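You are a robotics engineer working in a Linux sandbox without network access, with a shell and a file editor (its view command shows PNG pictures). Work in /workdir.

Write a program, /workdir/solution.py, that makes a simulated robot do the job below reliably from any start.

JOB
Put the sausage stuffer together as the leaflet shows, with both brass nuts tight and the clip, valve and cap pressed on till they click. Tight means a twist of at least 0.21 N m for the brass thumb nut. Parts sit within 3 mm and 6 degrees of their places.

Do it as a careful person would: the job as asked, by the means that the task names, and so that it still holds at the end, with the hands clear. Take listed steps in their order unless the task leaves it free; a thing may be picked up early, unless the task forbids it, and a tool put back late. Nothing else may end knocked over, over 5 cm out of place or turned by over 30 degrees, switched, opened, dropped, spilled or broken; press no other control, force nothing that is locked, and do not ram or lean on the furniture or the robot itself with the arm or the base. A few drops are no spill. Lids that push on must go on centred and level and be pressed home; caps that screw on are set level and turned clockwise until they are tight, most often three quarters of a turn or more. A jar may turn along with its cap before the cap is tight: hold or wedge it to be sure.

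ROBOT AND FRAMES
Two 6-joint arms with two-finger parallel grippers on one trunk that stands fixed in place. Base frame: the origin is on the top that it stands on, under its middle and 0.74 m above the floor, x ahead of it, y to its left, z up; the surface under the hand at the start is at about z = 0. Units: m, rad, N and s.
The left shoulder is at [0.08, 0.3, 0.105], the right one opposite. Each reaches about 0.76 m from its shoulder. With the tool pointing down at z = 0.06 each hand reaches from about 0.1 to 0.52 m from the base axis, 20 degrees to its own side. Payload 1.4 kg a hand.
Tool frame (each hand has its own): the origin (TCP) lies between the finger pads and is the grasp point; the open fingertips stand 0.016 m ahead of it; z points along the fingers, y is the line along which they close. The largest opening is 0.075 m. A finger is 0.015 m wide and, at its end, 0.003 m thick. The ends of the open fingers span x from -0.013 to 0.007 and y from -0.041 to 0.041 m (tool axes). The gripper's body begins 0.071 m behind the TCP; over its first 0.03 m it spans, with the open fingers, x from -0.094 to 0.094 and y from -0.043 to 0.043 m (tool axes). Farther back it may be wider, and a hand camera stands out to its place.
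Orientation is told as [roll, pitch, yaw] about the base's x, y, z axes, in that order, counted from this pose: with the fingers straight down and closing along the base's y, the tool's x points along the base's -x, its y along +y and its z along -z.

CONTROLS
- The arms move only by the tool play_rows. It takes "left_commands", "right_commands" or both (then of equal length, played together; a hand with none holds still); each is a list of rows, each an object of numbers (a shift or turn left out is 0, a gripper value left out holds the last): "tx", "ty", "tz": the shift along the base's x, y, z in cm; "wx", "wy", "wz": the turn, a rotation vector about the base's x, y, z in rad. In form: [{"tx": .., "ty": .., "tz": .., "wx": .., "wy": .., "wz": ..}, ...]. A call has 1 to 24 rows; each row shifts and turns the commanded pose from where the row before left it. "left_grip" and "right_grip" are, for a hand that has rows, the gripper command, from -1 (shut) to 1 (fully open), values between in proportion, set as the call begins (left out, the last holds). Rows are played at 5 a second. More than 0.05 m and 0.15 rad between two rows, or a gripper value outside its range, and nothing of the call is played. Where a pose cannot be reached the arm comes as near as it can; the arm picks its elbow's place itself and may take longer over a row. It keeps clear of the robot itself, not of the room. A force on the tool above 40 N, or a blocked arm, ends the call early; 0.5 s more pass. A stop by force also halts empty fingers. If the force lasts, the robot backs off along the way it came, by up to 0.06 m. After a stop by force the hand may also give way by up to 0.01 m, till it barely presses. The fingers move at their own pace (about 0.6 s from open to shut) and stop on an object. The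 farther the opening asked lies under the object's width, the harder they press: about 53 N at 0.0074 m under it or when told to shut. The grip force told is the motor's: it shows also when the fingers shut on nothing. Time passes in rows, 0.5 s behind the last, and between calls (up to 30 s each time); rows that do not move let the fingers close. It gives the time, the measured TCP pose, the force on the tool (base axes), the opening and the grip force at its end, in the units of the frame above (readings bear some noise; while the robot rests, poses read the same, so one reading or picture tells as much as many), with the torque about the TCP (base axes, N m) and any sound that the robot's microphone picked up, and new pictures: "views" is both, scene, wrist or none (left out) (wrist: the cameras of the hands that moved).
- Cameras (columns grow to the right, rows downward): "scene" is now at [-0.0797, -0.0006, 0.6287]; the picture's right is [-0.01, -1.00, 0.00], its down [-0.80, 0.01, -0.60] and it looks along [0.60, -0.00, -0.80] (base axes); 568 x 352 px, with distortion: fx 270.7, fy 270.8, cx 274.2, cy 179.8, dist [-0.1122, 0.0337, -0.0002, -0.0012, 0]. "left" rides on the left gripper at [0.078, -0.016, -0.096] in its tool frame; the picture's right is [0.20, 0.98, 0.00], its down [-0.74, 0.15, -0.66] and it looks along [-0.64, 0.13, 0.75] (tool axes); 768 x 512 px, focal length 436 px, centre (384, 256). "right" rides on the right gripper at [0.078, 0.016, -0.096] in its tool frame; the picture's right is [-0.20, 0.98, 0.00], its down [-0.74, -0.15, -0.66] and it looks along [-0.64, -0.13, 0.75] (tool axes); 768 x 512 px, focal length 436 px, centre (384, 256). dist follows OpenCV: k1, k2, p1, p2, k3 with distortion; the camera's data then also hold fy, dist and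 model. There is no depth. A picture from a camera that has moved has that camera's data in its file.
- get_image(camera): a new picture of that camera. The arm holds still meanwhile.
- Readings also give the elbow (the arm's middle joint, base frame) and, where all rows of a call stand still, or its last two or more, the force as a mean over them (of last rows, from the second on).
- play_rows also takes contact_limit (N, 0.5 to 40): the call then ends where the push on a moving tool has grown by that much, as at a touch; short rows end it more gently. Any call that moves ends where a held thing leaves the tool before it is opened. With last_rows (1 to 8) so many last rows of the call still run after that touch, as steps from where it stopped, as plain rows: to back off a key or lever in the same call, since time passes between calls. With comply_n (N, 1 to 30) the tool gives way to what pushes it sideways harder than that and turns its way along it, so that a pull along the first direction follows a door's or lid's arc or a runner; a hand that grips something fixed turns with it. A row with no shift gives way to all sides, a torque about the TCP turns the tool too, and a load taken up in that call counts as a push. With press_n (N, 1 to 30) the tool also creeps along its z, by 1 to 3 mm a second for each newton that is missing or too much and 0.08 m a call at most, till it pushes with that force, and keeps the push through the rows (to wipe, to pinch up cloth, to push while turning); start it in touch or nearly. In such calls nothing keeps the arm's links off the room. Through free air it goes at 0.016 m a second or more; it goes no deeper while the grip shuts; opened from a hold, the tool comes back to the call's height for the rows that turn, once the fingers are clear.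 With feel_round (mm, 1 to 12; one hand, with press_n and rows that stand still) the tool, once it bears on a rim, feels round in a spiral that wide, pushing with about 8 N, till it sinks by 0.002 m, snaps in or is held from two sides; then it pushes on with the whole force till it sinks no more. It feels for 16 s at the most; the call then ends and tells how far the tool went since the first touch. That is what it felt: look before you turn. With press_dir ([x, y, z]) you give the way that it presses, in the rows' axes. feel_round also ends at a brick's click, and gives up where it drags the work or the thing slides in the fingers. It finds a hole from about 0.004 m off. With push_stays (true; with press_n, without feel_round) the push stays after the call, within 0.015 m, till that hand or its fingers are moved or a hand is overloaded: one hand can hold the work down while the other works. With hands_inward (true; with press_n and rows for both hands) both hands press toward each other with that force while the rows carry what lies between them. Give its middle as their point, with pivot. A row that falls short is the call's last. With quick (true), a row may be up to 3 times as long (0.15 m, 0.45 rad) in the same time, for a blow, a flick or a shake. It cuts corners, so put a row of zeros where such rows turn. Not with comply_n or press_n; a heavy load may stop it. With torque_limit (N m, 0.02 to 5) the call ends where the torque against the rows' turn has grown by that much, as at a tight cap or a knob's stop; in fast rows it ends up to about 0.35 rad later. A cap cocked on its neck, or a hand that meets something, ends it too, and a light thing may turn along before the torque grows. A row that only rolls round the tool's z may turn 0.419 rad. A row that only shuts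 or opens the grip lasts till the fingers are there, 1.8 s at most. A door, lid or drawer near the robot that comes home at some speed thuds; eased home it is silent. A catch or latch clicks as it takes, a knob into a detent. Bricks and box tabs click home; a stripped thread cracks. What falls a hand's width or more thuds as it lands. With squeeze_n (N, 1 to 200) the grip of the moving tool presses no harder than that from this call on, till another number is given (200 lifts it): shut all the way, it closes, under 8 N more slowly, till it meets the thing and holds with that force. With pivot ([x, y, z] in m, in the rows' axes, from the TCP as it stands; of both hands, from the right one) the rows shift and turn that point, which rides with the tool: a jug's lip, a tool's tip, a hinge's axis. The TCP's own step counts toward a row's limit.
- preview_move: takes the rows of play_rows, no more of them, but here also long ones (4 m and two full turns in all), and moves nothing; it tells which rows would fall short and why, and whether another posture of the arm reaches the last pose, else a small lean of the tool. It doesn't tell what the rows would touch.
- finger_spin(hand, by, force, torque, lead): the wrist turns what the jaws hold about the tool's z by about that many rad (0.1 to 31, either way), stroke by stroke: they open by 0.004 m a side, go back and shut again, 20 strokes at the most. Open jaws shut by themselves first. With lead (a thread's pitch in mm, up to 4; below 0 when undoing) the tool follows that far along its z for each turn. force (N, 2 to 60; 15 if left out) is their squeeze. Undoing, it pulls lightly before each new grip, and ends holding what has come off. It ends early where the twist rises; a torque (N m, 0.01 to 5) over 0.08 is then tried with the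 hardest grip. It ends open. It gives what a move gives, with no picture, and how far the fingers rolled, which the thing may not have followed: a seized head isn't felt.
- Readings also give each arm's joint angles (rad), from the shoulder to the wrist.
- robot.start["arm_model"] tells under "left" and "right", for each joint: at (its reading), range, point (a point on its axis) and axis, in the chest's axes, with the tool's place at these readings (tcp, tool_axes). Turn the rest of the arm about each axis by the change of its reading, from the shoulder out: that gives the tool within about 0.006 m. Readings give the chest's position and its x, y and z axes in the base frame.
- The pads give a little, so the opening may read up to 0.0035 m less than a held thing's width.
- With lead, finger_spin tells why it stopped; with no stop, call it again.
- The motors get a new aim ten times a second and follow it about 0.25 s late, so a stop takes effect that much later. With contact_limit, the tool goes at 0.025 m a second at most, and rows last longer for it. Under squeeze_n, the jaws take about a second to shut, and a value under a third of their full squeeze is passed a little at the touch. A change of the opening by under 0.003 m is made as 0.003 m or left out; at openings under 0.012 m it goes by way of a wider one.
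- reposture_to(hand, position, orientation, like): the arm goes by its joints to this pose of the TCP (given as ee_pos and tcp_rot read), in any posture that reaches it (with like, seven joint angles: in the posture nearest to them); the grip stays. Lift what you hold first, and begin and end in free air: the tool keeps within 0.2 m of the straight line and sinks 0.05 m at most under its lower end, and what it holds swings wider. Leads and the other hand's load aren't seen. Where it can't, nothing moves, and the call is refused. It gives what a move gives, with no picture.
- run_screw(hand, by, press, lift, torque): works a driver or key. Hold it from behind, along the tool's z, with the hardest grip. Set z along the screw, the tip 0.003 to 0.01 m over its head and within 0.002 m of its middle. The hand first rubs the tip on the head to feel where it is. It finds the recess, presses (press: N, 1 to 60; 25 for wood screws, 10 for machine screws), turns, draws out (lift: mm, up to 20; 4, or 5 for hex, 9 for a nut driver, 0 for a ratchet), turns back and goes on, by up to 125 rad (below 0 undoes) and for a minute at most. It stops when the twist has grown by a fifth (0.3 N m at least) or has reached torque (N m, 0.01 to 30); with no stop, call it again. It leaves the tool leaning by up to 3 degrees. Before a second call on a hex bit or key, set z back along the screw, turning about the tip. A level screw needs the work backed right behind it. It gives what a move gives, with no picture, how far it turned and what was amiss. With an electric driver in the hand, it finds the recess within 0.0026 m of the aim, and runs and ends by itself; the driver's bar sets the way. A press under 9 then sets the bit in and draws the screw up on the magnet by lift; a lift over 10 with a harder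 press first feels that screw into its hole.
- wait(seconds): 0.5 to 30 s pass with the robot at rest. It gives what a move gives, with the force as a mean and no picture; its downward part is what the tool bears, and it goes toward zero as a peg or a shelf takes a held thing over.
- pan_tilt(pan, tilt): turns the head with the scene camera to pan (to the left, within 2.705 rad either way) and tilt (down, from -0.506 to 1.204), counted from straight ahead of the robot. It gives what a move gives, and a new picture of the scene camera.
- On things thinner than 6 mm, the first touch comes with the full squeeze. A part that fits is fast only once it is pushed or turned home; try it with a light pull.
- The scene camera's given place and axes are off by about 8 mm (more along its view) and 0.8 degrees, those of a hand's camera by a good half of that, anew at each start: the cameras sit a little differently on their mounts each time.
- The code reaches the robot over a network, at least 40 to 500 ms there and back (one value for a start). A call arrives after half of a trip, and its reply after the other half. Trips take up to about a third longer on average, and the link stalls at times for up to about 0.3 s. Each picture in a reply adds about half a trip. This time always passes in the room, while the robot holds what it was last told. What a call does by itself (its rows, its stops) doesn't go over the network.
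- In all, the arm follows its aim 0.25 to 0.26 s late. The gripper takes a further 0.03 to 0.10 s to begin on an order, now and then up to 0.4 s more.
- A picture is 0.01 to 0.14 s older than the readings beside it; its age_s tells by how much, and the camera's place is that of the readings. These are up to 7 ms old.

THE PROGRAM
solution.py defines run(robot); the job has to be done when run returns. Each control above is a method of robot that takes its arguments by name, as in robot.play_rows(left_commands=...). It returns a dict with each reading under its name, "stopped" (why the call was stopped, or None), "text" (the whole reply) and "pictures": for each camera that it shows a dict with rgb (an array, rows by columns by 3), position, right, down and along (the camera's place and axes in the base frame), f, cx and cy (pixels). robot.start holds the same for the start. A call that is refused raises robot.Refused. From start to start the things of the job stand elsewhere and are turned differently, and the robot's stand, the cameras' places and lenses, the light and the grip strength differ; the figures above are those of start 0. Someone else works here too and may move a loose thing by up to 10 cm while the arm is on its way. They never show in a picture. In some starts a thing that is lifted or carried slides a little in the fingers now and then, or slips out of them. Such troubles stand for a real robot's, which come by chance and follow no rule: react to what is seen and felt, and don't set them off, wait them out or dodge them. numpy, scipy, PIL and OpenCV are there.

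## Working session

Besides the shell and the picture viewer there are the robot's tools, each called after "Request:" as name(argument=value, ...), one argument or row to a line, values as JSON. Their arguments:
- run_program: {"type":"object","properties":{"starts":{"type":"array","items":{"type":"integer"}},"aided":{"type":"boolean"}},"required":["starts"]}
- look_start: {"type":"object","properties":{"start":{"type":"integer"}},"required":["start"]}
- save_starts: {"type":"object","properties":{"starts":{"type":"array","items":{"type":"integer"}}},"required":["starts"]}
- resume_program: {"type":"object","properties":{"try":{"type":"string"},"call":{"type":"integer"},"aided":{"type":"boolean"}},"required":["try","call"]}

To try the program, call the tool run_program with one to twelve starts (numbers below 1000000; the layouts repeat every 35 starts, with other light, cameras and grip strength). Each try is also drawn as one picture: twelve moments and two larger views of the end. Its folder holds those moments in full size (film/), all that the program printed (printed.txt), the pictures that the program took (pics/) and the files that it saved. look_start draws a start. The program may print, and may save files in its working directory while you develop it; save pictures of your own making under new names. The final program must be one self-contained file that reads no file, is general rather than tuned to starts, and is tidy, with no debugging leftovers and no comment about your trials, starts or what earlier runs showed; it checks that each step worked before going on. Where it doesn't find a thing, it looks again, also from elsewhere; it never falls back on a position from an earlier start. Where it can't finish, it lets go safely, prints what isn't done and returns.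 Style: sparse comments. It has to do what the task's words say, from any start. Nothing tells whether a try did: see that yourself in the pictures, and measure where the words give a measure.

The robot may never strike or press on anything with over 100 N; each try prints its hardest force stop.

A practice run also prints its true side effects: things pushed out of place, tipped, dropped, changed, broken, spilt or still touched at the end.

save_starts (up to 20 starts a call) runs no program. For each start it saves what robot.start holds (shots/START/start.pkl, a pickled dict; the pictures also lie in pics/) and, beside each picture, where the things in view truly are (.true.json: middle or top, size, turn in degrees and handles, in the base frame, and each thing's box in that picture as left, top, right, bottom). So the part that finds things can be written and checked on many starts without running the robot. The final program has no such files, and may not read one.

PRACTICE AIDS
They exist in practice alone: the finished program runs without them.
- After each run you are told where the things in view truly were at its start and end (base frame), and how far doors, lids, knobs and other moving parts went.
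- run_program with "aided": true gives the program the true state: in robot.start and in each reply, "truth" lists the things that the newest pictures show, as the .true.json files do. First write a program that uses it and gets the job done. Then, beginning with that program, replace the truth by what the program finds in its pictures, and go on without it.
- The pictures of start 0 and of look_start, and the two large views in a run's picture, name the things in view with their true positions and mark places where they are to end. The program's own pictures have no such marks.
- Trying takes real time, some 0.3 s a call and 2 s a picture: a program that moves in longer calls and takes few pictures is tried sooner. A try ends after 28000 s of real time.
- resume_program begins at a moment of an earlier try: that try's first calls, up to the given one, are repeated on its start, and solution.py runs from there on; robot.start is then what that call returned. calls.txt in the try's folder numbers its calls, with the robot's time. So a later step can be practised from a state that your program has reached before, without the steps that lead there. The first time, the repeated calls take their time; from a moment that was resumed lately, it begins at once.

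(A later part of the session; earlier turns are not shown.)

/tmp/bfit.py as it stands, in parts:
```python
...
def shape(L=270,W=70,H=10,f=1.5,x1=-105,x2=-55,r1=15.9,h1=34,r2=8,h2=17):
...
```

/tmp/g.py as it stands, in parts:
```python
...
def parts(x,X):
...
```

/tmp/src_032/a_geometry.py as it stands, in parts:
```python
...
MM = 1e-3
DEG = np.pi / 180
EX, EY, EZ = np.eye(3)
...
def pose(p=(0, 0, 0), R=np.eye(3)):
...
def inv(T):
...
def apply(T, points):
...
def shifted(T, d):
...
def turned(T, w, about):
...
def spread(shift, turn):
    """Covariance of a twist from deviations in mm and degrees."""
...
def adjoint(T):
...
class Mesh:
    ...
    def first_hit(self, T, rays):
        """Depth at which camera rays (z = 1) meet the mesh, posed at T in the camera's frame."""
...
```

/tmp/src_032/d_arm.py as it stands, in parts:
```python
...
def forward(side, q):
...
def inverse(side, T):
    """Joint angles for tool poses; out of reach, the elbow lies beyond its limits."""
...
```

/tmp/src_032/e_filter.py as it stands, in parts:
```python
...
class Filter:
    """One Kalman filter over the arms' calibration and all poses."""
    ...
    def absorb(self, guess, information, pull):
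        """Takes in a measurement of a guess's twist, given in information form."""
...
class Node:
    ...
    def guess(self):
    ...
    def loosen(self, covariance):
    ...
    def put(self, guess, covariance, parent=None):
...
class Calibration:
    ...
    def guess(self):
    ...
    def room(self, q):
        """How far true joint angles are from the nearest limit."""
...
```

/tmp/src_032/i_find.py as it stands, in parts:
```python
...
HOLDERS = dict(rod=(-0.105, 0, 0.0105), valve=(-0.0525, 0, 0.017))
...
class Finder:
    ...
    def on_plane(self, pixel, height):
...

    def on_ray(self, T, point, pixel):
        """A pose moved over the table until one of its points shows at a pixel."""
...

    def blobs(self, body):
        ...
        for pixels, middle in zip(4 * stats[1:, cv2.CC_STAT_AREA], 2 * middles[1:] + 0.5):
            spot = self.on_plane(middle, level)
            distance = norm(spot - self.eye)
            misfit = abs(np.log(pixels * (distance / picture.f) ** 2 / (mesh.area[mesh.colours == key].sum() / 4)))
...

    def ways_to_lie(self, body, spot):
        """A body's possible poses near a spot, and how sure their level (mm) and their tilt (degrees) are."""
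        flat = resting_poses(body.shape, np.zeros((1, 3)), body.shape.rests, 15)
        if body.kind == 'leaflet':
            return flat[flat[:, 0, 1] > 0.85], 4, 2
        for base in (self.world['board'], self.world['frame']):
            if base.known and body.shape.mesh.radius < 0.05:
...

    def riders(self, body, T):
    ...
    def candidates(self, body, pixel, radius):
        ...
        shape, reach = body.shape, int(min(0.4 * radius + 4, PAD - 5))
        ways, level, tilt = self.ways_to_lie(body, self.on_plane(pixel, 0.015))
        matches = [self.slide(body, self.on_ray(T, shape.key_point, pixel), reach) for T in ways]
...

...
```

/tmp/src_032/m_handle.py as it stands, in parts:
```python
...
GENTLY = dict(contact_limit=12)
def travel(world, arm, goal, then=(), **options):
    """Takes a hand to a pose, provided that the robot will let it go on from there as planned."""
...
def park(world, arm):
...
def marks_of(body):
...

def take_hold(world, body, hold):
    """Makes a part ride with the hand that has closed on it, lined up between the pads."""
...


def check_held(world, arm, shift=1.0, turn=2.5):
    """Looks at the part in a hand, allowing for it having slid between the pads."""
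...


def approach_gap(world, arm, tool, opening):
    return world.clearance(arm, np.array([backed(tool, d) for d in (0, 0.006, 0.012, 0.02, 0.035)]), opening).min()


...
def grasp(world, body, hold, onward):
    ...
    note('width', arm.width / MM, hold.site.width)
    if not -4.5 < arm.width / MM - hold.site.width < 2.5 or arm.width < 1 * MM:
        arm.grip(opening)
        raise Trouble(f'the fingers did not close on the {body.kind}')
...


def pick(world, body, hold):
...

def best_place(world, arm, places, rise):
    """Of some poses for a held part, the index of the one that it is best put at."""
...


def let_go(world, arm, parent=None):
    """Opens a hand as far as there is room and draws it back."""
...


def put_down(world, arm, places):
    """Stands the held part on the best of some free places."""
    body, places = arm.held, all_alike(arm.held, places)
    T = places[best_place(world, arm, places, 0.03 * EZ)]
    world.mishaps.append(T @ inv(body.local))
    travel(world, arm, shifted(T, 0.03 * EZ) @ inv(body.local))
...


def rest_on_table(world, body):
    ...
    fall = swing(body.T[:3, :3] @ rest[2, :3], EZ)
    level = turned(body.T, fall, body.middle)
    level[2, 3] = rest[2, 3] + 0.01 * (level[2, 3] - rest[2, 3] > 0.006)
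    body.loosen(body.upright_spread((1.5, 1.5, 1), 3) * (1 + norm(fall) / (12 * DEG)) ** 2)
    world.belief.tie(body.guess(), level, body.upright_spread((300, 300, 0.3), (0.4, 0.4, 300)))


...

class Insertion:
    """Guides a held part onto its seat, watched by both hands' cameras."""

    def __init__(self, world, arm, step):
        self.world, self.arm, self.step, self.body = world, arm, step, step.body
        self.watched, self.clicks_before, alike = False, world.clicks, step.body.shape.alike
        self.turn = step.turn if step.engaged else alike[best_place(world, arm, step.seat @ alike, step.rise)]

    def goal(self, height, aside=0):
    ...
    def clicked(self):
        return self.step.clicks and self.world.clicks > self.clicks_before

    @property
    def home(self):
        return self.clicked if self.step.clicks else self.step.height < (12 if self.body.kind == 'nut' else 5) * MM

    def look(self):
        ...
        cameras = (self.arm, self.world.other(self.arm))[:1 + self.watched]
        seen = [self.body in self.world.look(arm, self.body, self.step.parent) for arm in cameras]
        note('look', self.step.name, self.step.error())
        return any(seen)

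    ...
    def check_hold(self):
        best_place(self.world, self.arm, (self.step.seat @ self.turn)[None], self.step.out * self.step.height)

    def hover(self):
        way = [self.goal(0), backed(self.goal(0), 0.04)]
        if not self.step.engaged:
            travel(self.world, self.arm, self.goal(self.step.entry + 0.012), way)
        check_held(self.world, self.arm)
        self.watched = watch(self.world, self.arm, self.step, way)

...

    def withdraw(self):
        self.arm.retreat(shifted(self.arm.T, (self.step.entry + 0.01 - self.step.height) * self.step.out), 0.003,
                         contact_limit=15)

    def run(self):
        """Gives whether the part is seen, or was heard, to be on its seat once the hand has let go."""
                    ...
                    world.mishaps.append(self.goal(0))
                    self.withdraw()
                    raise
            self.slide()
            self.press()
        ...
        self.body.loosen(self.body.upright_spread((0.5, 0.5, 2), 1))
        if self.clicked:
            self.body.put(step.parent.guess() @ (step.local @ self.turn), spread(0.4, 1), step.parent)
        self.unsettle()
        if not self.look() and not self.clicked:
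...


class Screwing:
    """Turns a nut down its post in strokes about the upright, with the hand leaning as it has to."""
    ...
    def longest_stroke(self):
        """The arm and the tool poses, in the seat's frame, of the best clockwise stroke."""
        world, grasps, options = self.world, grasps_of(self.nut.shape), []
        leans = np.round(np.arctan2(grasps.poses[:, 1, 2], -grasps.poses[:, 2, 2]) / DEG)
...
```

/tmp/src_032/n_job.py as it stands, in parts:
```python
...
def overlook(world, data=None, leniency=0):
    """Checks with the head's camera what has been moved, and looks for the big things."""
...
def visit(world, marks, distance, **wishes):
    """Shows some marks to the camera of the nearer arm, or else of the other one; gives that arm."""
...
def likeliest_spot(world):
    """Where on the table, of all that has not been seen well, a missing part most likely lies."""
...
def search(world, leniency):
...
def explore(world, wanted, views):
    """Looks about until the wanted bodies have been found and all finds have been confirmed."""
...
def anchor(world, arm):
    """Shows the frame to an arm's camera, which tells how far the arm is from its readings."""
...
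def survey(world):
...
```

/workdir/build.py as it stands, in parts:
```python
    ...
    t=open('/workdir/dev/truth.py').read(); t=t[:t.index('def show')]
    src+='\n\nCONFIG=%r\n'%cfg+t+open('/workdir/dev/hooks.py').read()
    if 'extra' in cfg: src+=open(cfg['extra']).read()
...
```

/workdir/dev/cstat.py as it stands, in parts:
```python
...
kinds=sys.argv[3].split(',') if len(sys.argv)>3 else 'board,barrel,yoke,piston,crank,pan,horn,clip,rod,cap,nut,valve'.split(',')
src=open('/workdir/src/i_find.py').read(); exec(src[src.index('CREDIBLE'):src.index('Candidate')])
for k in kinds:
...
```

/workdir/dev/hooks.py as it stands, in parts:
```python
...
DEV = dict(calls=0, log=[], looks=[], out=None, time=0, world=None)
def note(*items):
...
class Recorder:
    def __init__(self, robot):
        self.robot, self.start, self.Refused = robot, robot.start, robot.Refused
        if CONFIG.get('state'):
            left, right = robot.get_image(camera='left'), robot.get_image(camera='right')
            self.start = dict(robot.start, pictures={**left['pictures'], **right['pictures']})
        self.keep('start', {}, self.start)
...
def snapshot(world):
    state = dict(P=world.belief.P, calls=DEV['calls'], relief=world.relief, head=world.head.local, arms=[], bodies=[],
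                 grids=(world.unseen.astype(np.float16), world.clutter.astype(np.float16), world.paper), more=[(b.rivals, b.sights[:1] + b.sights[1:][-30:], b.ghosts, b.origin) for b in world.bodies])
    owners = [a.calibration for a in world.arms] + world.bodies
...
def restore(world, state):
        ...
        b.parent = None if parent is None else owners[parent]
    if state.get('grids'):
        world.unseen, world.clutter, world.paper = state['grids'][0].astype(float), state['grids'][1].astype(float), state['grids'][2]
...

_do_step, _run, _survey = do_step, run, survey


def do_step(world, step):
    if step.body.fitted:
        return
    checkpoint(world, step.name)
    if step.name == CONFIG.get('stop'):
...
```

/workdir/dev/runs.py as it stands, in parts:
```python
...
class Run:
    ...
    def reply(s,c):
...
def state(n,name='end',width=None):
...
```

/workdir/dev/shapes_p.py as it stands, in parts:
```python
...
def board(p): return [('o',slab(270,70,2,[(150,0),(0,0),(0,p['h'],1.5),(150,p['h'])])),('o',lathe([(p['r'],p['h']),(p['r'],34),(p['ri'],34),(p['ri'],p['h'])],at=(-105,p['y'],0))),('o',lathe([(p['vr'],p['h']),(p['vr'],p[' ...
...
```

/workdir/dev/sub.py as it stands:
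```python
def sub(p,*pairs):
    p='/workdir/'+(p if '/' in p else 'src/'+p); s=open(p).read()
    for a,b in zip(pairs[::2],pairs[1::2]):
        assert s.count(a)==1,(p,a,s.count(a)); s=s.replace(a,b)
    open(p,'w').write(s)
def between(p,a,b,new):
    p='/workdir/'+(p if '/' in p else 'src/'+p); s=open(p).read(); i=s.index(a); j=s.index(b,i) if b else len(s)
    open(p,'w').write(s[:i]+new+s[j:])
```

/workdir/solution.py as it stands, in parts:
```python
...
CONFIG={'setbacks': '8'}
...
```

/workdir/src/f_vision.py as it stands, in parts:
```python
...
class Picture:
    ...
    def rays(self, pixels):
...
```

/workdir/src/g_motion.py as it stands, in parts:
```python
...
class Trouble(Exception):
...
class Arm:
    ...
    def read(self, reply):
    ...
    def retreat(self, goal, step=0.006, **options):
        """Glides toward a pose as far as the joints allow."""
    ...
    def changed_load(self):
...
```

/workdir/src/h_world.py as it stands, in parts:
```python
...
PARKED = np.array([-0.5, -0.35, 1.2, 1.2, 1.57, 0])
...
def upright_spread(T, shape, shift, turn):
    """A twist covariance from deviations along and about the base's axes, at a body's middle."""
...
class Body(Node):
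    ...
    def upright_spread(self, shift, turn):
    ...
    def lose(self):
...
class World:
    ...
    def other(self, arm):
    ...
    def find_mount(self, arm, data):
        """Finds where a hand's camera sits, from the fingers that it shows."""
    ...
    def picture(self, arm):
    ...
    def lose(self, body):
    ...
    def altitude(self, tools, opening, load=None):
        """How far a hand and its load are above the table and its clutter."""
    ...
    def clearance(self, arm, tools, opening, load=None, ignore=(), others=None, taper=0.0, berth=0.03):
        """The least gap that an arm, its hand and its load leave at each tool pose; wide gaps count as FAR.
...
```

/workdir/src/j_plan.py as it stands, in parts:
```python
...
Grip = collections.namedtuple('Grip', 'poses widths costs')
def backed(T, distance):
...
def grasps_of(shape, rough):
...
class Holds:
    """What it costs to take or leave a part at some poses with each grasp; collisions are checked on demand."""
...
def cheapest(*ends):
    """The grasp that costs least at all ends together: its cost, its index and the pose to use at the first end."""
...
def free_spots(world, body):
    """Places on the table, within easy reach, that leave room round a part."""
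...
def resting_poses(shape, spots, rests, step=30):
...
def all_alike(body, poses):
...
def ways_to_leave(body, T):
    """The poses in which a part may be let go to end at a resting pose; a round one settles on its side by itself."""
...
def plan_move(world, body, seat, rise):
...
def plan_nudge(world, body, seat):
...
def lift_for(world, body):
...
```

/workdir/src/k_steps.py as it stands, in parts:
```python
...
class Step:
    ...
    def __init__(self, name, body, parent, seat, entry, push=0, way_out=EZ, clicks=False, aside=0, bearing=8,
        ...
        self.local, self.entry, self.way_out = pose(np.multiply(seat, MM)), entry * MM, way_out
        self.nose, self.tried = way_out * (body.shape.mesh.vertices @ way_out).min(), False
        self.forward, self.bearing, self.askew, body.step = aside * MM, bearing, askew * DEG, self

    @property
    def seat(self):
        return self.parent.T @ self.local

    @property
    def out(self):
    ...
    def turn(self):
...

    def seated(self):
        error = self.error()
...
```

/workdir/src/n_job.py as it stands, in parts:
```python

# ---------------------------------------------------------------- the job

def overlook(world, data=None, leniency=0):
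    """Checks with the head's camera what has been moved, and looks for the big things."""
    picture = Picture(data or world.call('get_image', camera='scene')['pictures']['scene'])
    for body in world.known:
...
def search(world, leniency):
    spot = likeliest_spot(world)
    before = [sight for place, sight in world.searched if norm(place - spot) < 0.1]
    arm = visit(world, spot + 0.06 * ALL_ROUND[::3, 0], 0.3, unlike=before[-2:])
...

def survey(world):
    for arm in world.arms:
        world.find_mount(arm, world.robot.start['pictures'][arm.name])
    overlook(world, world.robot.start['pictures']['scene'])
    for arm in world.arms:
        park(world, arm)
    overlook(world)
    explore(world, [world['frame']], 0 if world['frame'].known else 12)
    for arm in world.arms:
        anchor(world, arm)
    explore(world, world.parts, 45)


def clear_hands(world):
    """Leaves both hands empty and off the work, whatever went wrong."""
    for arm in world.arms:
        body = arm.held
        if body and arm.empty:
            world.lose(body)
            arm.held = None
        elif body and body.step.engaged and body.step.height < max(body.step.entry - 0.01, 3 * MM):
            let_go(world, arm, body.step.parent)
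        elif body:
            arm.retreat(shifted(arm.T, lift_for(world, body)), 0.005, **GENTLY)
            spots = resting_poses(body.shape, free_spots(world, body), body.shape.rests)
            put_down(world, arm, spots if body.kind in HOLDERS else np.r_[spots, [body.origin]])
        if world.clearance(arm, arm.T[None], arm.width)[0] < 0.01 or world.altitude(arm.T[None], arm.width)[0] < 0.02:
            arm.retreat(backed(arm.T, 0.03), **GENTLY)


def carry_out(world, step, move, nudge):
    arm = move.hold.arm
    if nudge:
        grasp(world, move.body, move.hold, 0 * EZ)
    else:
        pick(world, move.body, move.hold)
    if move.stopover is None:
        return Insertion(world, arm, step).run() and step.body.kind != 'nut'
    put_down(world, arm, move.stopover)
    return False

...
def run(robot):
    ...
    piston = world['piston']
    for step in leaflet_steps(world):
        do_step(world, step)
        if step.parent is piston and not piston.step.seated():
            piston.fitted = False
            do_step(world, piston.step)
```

```bash
cd /workdir; cat > /tmp/e2.py <<'EOF'
import sys; sys.path.insert(0,'dev')
from sub import *
f='src/m_handle.py'
between(f,'def take_hold(','def check_held(','''def line_up(world, body, hold, centre):
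    """Takes in that the pads have centred a part and turned its faces flat against them."""
    arm, site, across = hold.arm, hold.site, body.local[1, :3]
    rows, misses, widths = [np.r_[across, np.cross(centre, across)]], [-apply(body.local, centre)[1]], [0.3 * MM]
    for direction, half in ((np.cross(site.axis, EZ), site.half_length), (EZ, site.half_height)):
        if half > 2 and body.kind != 'horn' and not site.rough:
            direction = hold.turn[:3, :3] @ direction
            rows.append(np.r_[0, 0, 0, np.cross(direction, across)])
            misses.append(-direction @ across)
            widths.append(1.2 * DEG)
    rows = np.array(rows) / np.array(widths)[:, None]
    world.belief.absorb(arm.calibration.guess().inverse() @ body.guess(), rows.T @ rows,
                        rows.T @ np.divide(misses, widths))


def take_hold(world, body, hold):
    """Makes a part ride with the hand that has closed on it."""
    arm, centre = hold.arm, apply(hold.turn, np.multiply(hold.site.centre, MM))
    body.origin, body.rivals = body.T if body.parent is None else body.origin, []
    body.put(body.guess(), 0, arm.calibration)
    lever = adjoint(pose(centre, inv(body.local)[:3, :3]))
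    body.loosen(lever @ (spread(2, 15) if hold.site.rough else spread((0.5, 2, 0.5), (3, 1.5, 3))) @ lever.T)
    line_up(world, body, hold, centre)
    arm.held, arm.grasped, arm.held_width = body, centre, arm.width
    arm.changed_load()


''')
sub(f,
"""    return world.clearance(arm, np.array([backed(tool, d) for d in (0, 0.006, 0.012, 0.02, 0.035)]), opening).min()
""","""    way = np.array([backed(tool, d) for d in (0, 0.006, 0.012, 0.02, 0.035)])
    return world.clearance(arm, way, opening).min() + world.daring
""",
"""    if not -4.5 < arm.width / MM - hold.site.width < 2.5 or arm.width < 1 * MM:
""","""    least = 5 if hold.site.rough else max(hold.site.width - 4.5, 1)
    if not least < arm.width / MM < hold.site.width + 2.5:
""",
"""        world, grasps, options = self.world, grasps_of(self.nut.shape), []""",
"""        world, grasps, options = self.world, grasps_of(self.nut.shape, False), []""")
between(f,'def best_place(','def let_go(','''def best_place(world, arm, rise, *choices):
    """The best pose to put the held part at, from the first of some sets of poses that has any."""
    grip = Grip(inv(arm.held.local)[None], np.array([arm.width]), np.zeros(1))
    for places in (all_alike(arm.held, places) for places in choices):
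        row = cheapest(Holds(world, arm, arm.held, grip, places, rise, False))[2]
        if row is not None:
            return places[row]
    raise Trouble(f'the {arm.held.kind} cannot be put there as it is held')


''')
sub(f,
'''def put_down(world, arm, places):
    """Stands the held part on the best of some free places."""
    body, places = arm.held, all_alike(arm.held, places)
    T = places[best_place(world, arm, places, 0.03 * EZ)]
''','''def put_down(world, arm, *choices):
    """Stands the held part on the best of some free places."""
    park(world, world.other(arm))
    body, T = arm.held, best_place(world, arm, 0.03 * EZ, *choices)
''',
"""    level = turned(body.T, fall, body.middle)
    level[2, 3] = rest[2, 3] + 0.01 * (level[2, 3] - rest[2, 3] > 0.006)
""","""    level, board = turned(body.T, fall, body.middle), world['board']
    on_board = board.known and (abs(apply(inv(board.T), body.middle)) < board.shape.corners.max(0))[:2].all()
    level[2, 3] = rest[2, 3] + 0.01 * (on_board and level[2, 3] - rest[2, 3] > 0.006)
""",
'''class Insertion:
''','''def withdraw(arm, step):
    arm.retreat(shifted(arm.T, max(step.entry + 0.01 - step.height, 0) * step.out), 0.003, contact_limit=15)


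class Insertion:
''',
"""        self.watched, self.clicks_before, alike = False, world.clicks, step.body.shape.alike
        self.turn = step.turn if step.engaged else alike[best_place(world, arm, step.seat @ alike, step.rise)]
""","""        self.turn = step.turn if step.engaged else inv(step.seat) @ best_place(world, arm, step.rise, step.seat)
        self.watched = False
""",
"""        return self.step.clicks and self.world.clicks > self.clicks_before
""","""        return self.step.clicks and self.world.clicked
""",
"""        return self.clicked if self.step.clicks else self.step.height < (12 if self.body.kind == 'nut' else 5) * MM
""","""        if self.step.clicks:
            return self.clicked or self.step.seated()
        return self.step.height < (12 if self.body.kind == 'nut' else 5) * MM
""",
"""        seen = [self.body in self.world.look(arm, self.body, self.step.parent) for arm in cameras]
""","""        focus = self.body, self.step.parent, *self.world.riders(self.body)
        seen = [self.body in self.world.look(arm, *focus) for arm in cameras]
""",
"""        best_place(self.world, self.arm, (self.step.seat @ self.turn)[None], self.step.out * self.step.height)
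""","""        world, arm, tools = self.world, self.arm, np.array([self.goal(0), self.goal(max(self.step.height, 0))])
        gap = world.clearance(arm, tools, arm.width, others=[forward(-arm.side, PARKED)], taper=30).min()
        if gap < -2.5 * MM or arm.calibration.room(inverse(arm.side, tools)).min() < -0.05:
            raise Trouble(f'the {self.body.kind} has moved too far in the fingers')
""",
"""        if not self.step.engaged:
            travel(self.world, self.arm, self.goal(self.step.entry + 0.012), way)
""","""        if not self.step.engaged:
            park(self.world, self.world.other(self.arm))
            travel(self.world, self.arm, self.goal(self.step.entry + 0.012), way)
""",
"""    def withdraw(self):
        self.arm.retreat(shifted(self.arm.T, (self.step.entry + 0.01 - self.step.height) * self.step.out), 0.003,
                         contact_limit=15)

""","",
"""                    self.withdraw()
                    raise
""","""                    withdraw(self.arm, step)
                    raise
""",
"""            self.withdraw()
        let_go(""","""            withdraw(self.arm, step)
        let_go(""",
"""        if self.clicked:
            self.body.put(step.parent.guess() @ (step.local @ self.turn), spread(0.4, 1), step.parent)
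""","""        if self.clicked:
            step.lock()
""")
sub('src/k_steps.py',
"""    def seated(self):""",'''    def lock(self):
        """Takes in that the part has clicked onto its seat."""
        self.body.put(self.parent.guess() @ (self.local @ self.turn), spread(0.3, 0.7), self.parent)
        self.body.known = self.body.locked = True

    def seated(self):''')

f='src/n_job.py'
sub(f,
"""    spot = likeliest_spot(world)
""","""    dropped = any(body.step.tried and not body.known for body in world.parts[1:])
    at_work = dropped and world['frame'].known and len(world.searched) % 4 == 0
    spot = apply(world['frame'].T, 0.1 * EZ) if at_work else likeliest_spot(world)
""")
between(f,'def survey(',None,'''def survey(world):
    """Finds the frame, ties both arms to it and looks for the parts."""
    for arm in world.arms:
        park(world, arm)
    overlook(world)
    explore(world, [world['frame']], 0 if world['frame'].known else 12)
    for arm in world.arms:
        anchor(world, arm)
    explore(world, world.parts, 45)
    return True


def cramped(world, arm):
    tool = arm.T[None]
    return min(world.clearance(arm, tool, arm.width, arm.load)[0], world.altitude(tool, arm.width, arm.load)[0] / 2) < 0.01


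def set_aside(world, arm):
    """Puts the held part on the table, as gently as the hold on it allows."""
    body = arm.held
    if body.step.engaged:
        withdraw(arm, body.step)
    if cramped(world, arm):
        arm.retreat(shifted(arm.T, lift_for(world, body)), 0.005, **GENTLY)
    flat = resting_poses(body.shape, free_spots(world, body), body.shape.rests)
    flat = flat if body.kind in HOLDERS else np.r_[flat, [body.origin]]
    tilted = np.array([way for T in flat for way in ways_to_leave(body, T)])
    put_down(world, arm, flat, tilted, shifted(tilted, 0.015 * EZ), shifted(tilted, 0.04 * EZ))


def clear_hands(world):
    """Leaves both hands empty and off the work, whatever went wrong."""
    for arm in world.arms:
        body, step = arm.held, arm.held and arm.held.step
        if body and arm.empty:
            world.lose(body)
            arm.held = None
        elif body and (step.clicks and world.clicked or step.engaged and step.height < max(step.entry - 0.01, 3 * MM)):
            let_go(world, arm, step.parent)
        elif body:
            set_aside(world, arm)
        if cramped(world, arm):
            arm.retreat(backed(arm.T, 0.03), **GENTLY)


def insert(world, arm, step):
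    """Seats the held part; a round one is tried from other sides before it is given up."""
    for again in (True, True, False):
        try:
            return Insertion(world, arm, step).run()
        except Trouble as trouble:
            note('TROUBLE in hand', trouble)
            if not (again and step.body.shape.round and arm.held) or arm.empty or step.engaged:
                raise


def carry_out(world, step, move, nudge):
    arm = move.hold.arm
    if nudge:
        grasp(world, move.body, move.hold, 0 * EZ)
    else:
        pick(world, move.body, move.hold)
    if move.stopover is None:
        return insert(world, arm, step) and step.body.kind != 'nut'
    put_down(world, arm, move.stopover)
    return False


def advance(world, step):
    """Makes one move toward a step; gives whether the step is done."""
    if step.clicks and step.tried and world.clicked:
        step.lock()
        return True
    overlook(world)
    explore(world, world.parts, 6)
    explore(world, (step.parent, step.body), 30)
    for body in (step.parent, step.body):
        if not body.known:
            raise Trouble(f'the {body.kind} is nowhere to be seen')
    if step.body.kind == 'nut' and step.engaged:
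        return Screwing(world, step).run()
    if step.tried and step.seated() and not step.clicks:
        step.body.put(step.body.guess(), 0, step.parent)
        return True
    nudge = plan_nudge(world, step.body, step.seat) if step.engaged else None
    move = nudge or plan_move(world, step.body, step.seat, step.rise)
    if move is None:
        world.daring = min(world.daring + 1.5 * MM, 3 * MM)
        raise Trouble(f'there is no way to take the {step.name}')
    note('move', move.body.kind, move.hold.arm.name, move.stopover is not None, 'rough' * move.hold.site.rough)
    tool = move.body.T @ move.hold.tool
    try:
        return carry_out(world, step, move, nudge)
    except Trouble:
        world.mishaps.append(tool)
        raise


def persist(world, task, *subject):
    """Goes on with a task, from empty hands and through setbacks, until it says that it is done."""
    setback = None
    for _ in range(ATTEMPTS):
        try:
            clear_hands(world)
            if task(world, *subject):
                return
        except (Trouble, np.linalg.LinAlgError) as trouble:
            note('TROUBLE', trouble)
            setback = trouble
            if isinstance(trouble, Missing):
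                world.lose(trouble.body)
            for body in (step.body for step in subject):
                body.sights, body.inspections = body.sights[-1:], 0
    raise Trouble(setback or 'the part would not stay on its seat')


def do_step(world, step):
    world.clicked, world.daring, step.body.fitted = False, 0, False
    persist(world, advance, step)
    step.body.fitted = True


def sight_valve(world):
    """Finds from the valve how far the piston was turned while the valve was pressed in."""
    piston, valve, tried = world['piston'], world['valve'], []
    piston.loosen(piston.upright_spread(0.1, (0.1, 0.1, 8)))
    for _ in range(3):
        arm = visit(world, marks_of(valve), 0.18, unlike=tried, subject=valve)
        if arm is None or valve in world.look(arm, piston, valve):
            break
        tried.append(valve.middle - arm.camera.T[:3, 3])
    note('piston', piston.step.error())
    return True


def stand_back(world):
    for arm in world.arms:
        park(world, arm)
    return True


def assemble(world, steps):
    for arm in world.arms:
        world.find_mount(arm, world.robot.start['pictures'][arm.name])
    overlook(world, world.robot.start['pictures']['scene'])
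    persist(world, survey)
    piston = world['piston']
    for step in steps:
        do_step(world, step)
        if step.parent is piston:
            persist(world, sight_valve)
            if not piston.step.seated():
                do_step(world, piston.step)


def run(robot):
    world = World(robot)
    steps = leaflet_steps(world)
    try:
        assemble(world, steps)
    except Trouble as trouble:
        print(f'Not done, as {trouble}:', ', '.join(step.name for step in steps if not step.body.fitted))
    try:
        persist(world, stand_back)
    except Trouble as trouble:
        print(f'The hands could not be cleared, as {trouble}')
''')
sub(f,"""# ---------------------------------------------------------------- the job
""","""# ---------------------------------------------------------------- the job

ATTEMPTS = 20

""")

f='src/i_find.py'
sub(f,
'''    def on_ray(self, T''','''    def shelf(self, body, pixel):
        """The height of the assembly behind a pixel, if a small part that shows there would lie on it; else 0."""
        ray, fitted = self.picture.rays(pixel), [other for other in self.world.known if other.fitted]
        depth = min([np.inf] + [other.shape.mesh.first_hit(self.view @ other.T, ray[None])[0] for other in fitted])
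        height = self.eye[2] + min(depth, 2) * (ray @ self.view[:3, 2])
        return height if height > 0.035 and body.shape.mesh.radius < 0.035 else 0

    def on_ray(self, T''',
"""            spot = self.on_plane(middle, level)
""","""            spot = self.on_plane(middle, level + self.shelf(body, middle))
""",
'''    def ways_to_lie(self, body, spot):
        """A body's possible poses near a spot, and how sure their level (mm) and their tilt (degrees) are."""
        flat = resting_poses(body.shape, np.zeros((1, 3)), body.shape.rests, 15)
        if body.kind == 'leaflet':
            return flat[flat[:, 0, 1] > 0.85], 4, 2
''','''    def ways_to_lie(self, body, pixel):
        """A body's possible poses at a pixel, and how sure their level (mm) and their tilt (degrees) are."""
        flat = resting_poses(body.shape, np.zeros((1, 3)), body.shape.rests, 15)
        spot, shelf = self.on_plane(pixel, 0.015), self.shelf(body, pixel)
        if body.kind == 'leaflet':
            return flat[flat[:, 0, 1] > 0.85], 4, 2
        if shelf:
            return shifted(flat, shelf * EZ), 5, 8
''',
"self.ways_to_lie(body, self.on_plane(pixel, 0.015))","self.ways_to_lie(body, pixel)")

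f='dev/hooks.py'
sub(f,"more=[(b.rivals,","locked=[b.locked for b in world.bodies], clicked=world.clicked, more=[(b.rivals,",
"""    if state.get('grids'):""","""    world.clicked = state.get('clicked', False)
    for b, locked in zip(world.bodies, state.get('locked', [b.fitted and b.kind in ('clip', 'valve', 'cap') for b in world.bodies])):
        b.locked = locked
    if state.get('grids'):""",
"""    if step.body.fitted:
        return
""","""    if step.body.fitted and not (step.body.kind == 'piston' and DEV.get('begun')):
        return
    DEV['begun'] = True
""",
"""    for step in leaflet_steps(world):
        if step.name in CONFIG.get('skip', ()):
            step.body.fitted = True
""","""    for body in world.parts[1:]:
        if body.step.name in CONFIG.get('skip', ()):
            body.fitted = True
    return True
""",
"""_do_step, _run, _survey = do_step, run, survey
""","""_do_step, _run, _survey, _sight_valve = do_step, run, survey, sight_valve
ATTEMPTS = int(CONFIG.get('setbacks', ATTEMPTS))


def sight_valve(world):
    return _sight_valve(world) if DEV.get('begun') else True
""")
EOF
python3 /tmp/e2.py && ./build.py && echo ok; grep -n "def rays" -A12 src/f_vision.py; grep -n "grasps_of\|holds_at\|best_place\|cheapest(" src/*.py dev/*.py | grep -v "^src/j_plan"
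```

```text
ok
54:    def rays(self, pixels):
55-        pixels = np.asarray(pixels, float)
56-        return np.concatenate([(pixels - self.c) / self.f, np.ones_like(pixels[..., :1])], -1)
57-
58-    def at(self, image, pixels):
59-        index = np.clip(np.round(pixels), 0, self.size - 1).astype(int)
60-        return image[index[..., 1], index[..., 0]]
61-
62-    def contains(self, pixels):
63-        return self.at(self.valid, pixels) > 0
64-
65-    def pixel_motion(self, T, points):
66-        """Pixels that points of a body move by, for each component of the body's twist."""
src/m_handle.py:142:def best_place(world, arm, rise, *choices):
src/m_handle.py:146:        row = cheapest(Holds(world, arm, arm.held, grip, places, rise, False))[2]
src/m_handle.py:168:    body, T = arm.held, best_place(world, arm, 0.03 * EZ, *choices)
src/m_handle.py:228:        self.turn = step.turn if step.engaged else inv(step.seat) @ best_place(world, arm, step.rise, step.seat)
src/m_handle.py:394:        world, grasps, options = self.world, grasps_of(self.nut.shape, False), []
```

```bash
cd /workdir; cat > /tmp/e3.py <<'EOF'
import sys; sys.path.insert(0,'dev')
from sub import *
f='src/n_job.py'
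sub(f,
'''def assemble(world, steps):
    for arm in world.arms:
        world.find_mount(arm, world.robot.start['pictures'][arm.name])
    overlook(world, world.robot.start['pictures']['scene'])
    persist(world, survey)
''','''def assemble(world, steps):
    first_look(world, world.robot.start['pictures'])
    persist(world, survey)
''',
'''def survey(world):''','''def first_look(world, pictures):
    for arm in world.arms:
        world.find_mount(arm, pictures[arm.name])
    overlook(world, pictures['scene'])


def survey(world):''',
"""        elif body and (step.clicks and world.clicked or step.engaged and step.height < max(step.entry - 0.01, 3 * MM)):
""","""        elif body and (step.snapped or step.engaged and step.height < max(step.entry - 0.01, 3 * MM)):
""",
"""    if step.clicks and step.tried and world.clicked:
""","""    if step.snapped:
""")
sub('dev/hooks.py',"ATTEMPTS = int(","if CONFIG.get('state'):\n    first_look = lambda *a: None\nATTEMPTS = int(")
EOF
python3 /tmp/e3.py; grep -n "clicked" src/*.py
```

```text
src/h_world.py:72:        self.robot, self.belief, self.clicked, self.daring = robot, Filter(), False, 0
src/h_world.py:109:        self.clicked |= bool(re.search('heard:.*(click|snap)', reply['text']))
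src/k_steps.py:59:        """Takes in that the part has clicked onto its seat."""
src/m_handle.py:239:    def clicked(self):
src/m_handle.py:240:        return self.step.clicks and self.world.clicked
src/m_handle.py:245:            return self.clicked or self.step.seated()
src/m_handle.py:293:            if stopped or self.clicked or step.height < sunk:
src/m_handle.py:315:            if not (step.engaged or self.clicked):
src/m_handle.py:317:            if step.engaged or self.clicked:
src/m_handle.py:324:        while not self.clicked:
src/m_handle.py:341:        if self.clicked or not step.push:
src/m_handle.py:346:            if stopped or self.clicked or arm.force @ step.out > step.push:
src/m_handle.py:371:        if self.clicked:
src/m_handle.py:374:        if not self.look() and not self.clicked:
src/m_handle.py:376:        return self.clicked if step.clicks else step.seated()
src/n_job.py:226:    world.clicked, world.daring, step.body.fitted = False, 0, False
```

```bash
cd /workdir; cat > /tmp/e4.py <<'EOF'
import sys,re; sys.path.insert(0,'dev')
from sub import *
sub('src/h_world.py',"self.robot, self.belief, self.clicked, self.daring = robot, Filter(), False, 0","self.robot, self.belief, self.step, self.daring = robot, Filter(), None, 0",
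"""        self.clicked |= bool(re.search('heard:.*(click|snap)', reply['text']))
""","""        if self.step and re.search('heard:.*(click|snap)', reply['text']):
            self.step.clicked = self.step.clicks and self.step.tried
""")
sub('src/k_steps.py',"self.nose, self.tried = way_out * (body.shape.mesh.vertices @ way_out).min(), False","self.nose, self.tried, self.clicked = way_out * (body.shape.mesh.vertices @ way_out).min(), False, False")
sub('src/m_handle.py',"""    @property
    def clicked(self):
        return self.step.clicks and self.world.clicked

""","","return self.clicked or self.step.seated()","return self.step.clicked or self.step.seated()")
s=open('src/m_handle.py').read().replace('self.clicked','step.clicked'); open('src/m_handle.py','w').write(s)
s=open('src/n_job.py').read().replace('step.snapped','step.clicked').replace("world.clicked, world.daring, step.body.fitted = False, 0, False","world.step, world.daring, step.body.fitted = step, 0, False"); open('src/n_job.py','w').write(s)
sub('dev/hooks.py',"clicked=world.clicked, ","","    world.clicked = state.get('clicked', False)\n","")
EOF
python3 /tmp/e4.py; grep -n "clicked" src/*.py; ./build.py
cat > /tmp/t1.py <<'EOF'
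exec(open('/workdir/dev/runs.py').read())
import resource
for n in sys.argv[1:]:
    R,w=state(n,'end'); st=leaflet_steps(w)[5]
    for daring in (0,1.5,3):
        w.daring=daring*MM; t=time.time()
        m=plan_move(w,st.body,st.seat,st.rise)
        print(n,'daring',daring,'valve',w['valve'].middle/MM,w['valve'].T[:3,2],'->',m and (m.body.kind,m.hold.arm.name,m.stopover is not None,m.hold.site.rough,m.hold.site.axis,(m.body.T@m.hold.tool)[:3,2],(m.body.T@m.hold.tool)[:3,1]),'%.0fs'%(time.time()-t),resource.getrusage(0).ru_maxrss>>10)
        if m: break
EOF
python3 /tmp/t1.py 32.21 32.25 32.26
```

```text
src/h_world.py:110:            self.step.clicked = self.step.clicks and self.step.tried
src/k_steps.py:12:        self.nose, self.tried, self.clicked = way_out * (body.shape.mesh.vertices @ way_out).min(), False, False
src/k_steps.py:59:        """Takes in that the part has clicked onto its seat."""
src/m_handle.py:241:            return self.step.clicked or self.step.seated()
src/m_handle.py:289:            if stopped or step.clicked or step.height < sunk:
src/m_handle.py:311:            if not (step.engaged or step.clicked):
src/m_handle.py:313:            if step.engaged or step.clicked:
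src/m_handle.py:320:        while not step.clicked:
src/m_handle.py:337:        if step.clicked or not step.push:
src/m_handle.py:342:            if stopped or step.clicked or arm.force @ step.out > step.push:
src/m_handle.py:367:        if step.clicked:
src/m_handle.py:370:        if not self.look() and not step.clicked:
src/m_handle.py:372:        return step.clicked if step.clicks else step.seated()
src/n_job.py:146:        elif body and (step.clicked or step.engaged and step.height < max(step.entry - 0.01, 3 * MM)):
src/n_job.py:179:    if step.clicked:
32.21 daring 0 valve [ 471.94 -161.74    6.57] [ 0.99 -0.12  0.  ] -> ('valve', 'right', True, True, array([0., 0., 1.]), array([ 0.01,  0.09, -1.  ]), array([ 0.99, -0.12,  0.  ])) 19s 279
32.25 daring 0 valve [ 400.39 -347.56    6.81] [-0.07 -1.    0.  ] -> ('valve', 'right', True, True, array([ 0.,  0., -1.]), array([ 0.09, -0.01, -1.  ]), array([ 0.07,  1.  , -0.  ])) 24s 323
32.26 daring 0 valve [511.19 270.79   6.47] [-0.74 -0.68  0.  ] -> ('valve', 'left', True, True, array([ 0.93,  0.  , -0.37]), array([-0., -0., -1.]), array([ 0.9 , -0.43, -0.  ])) 16s 352
```

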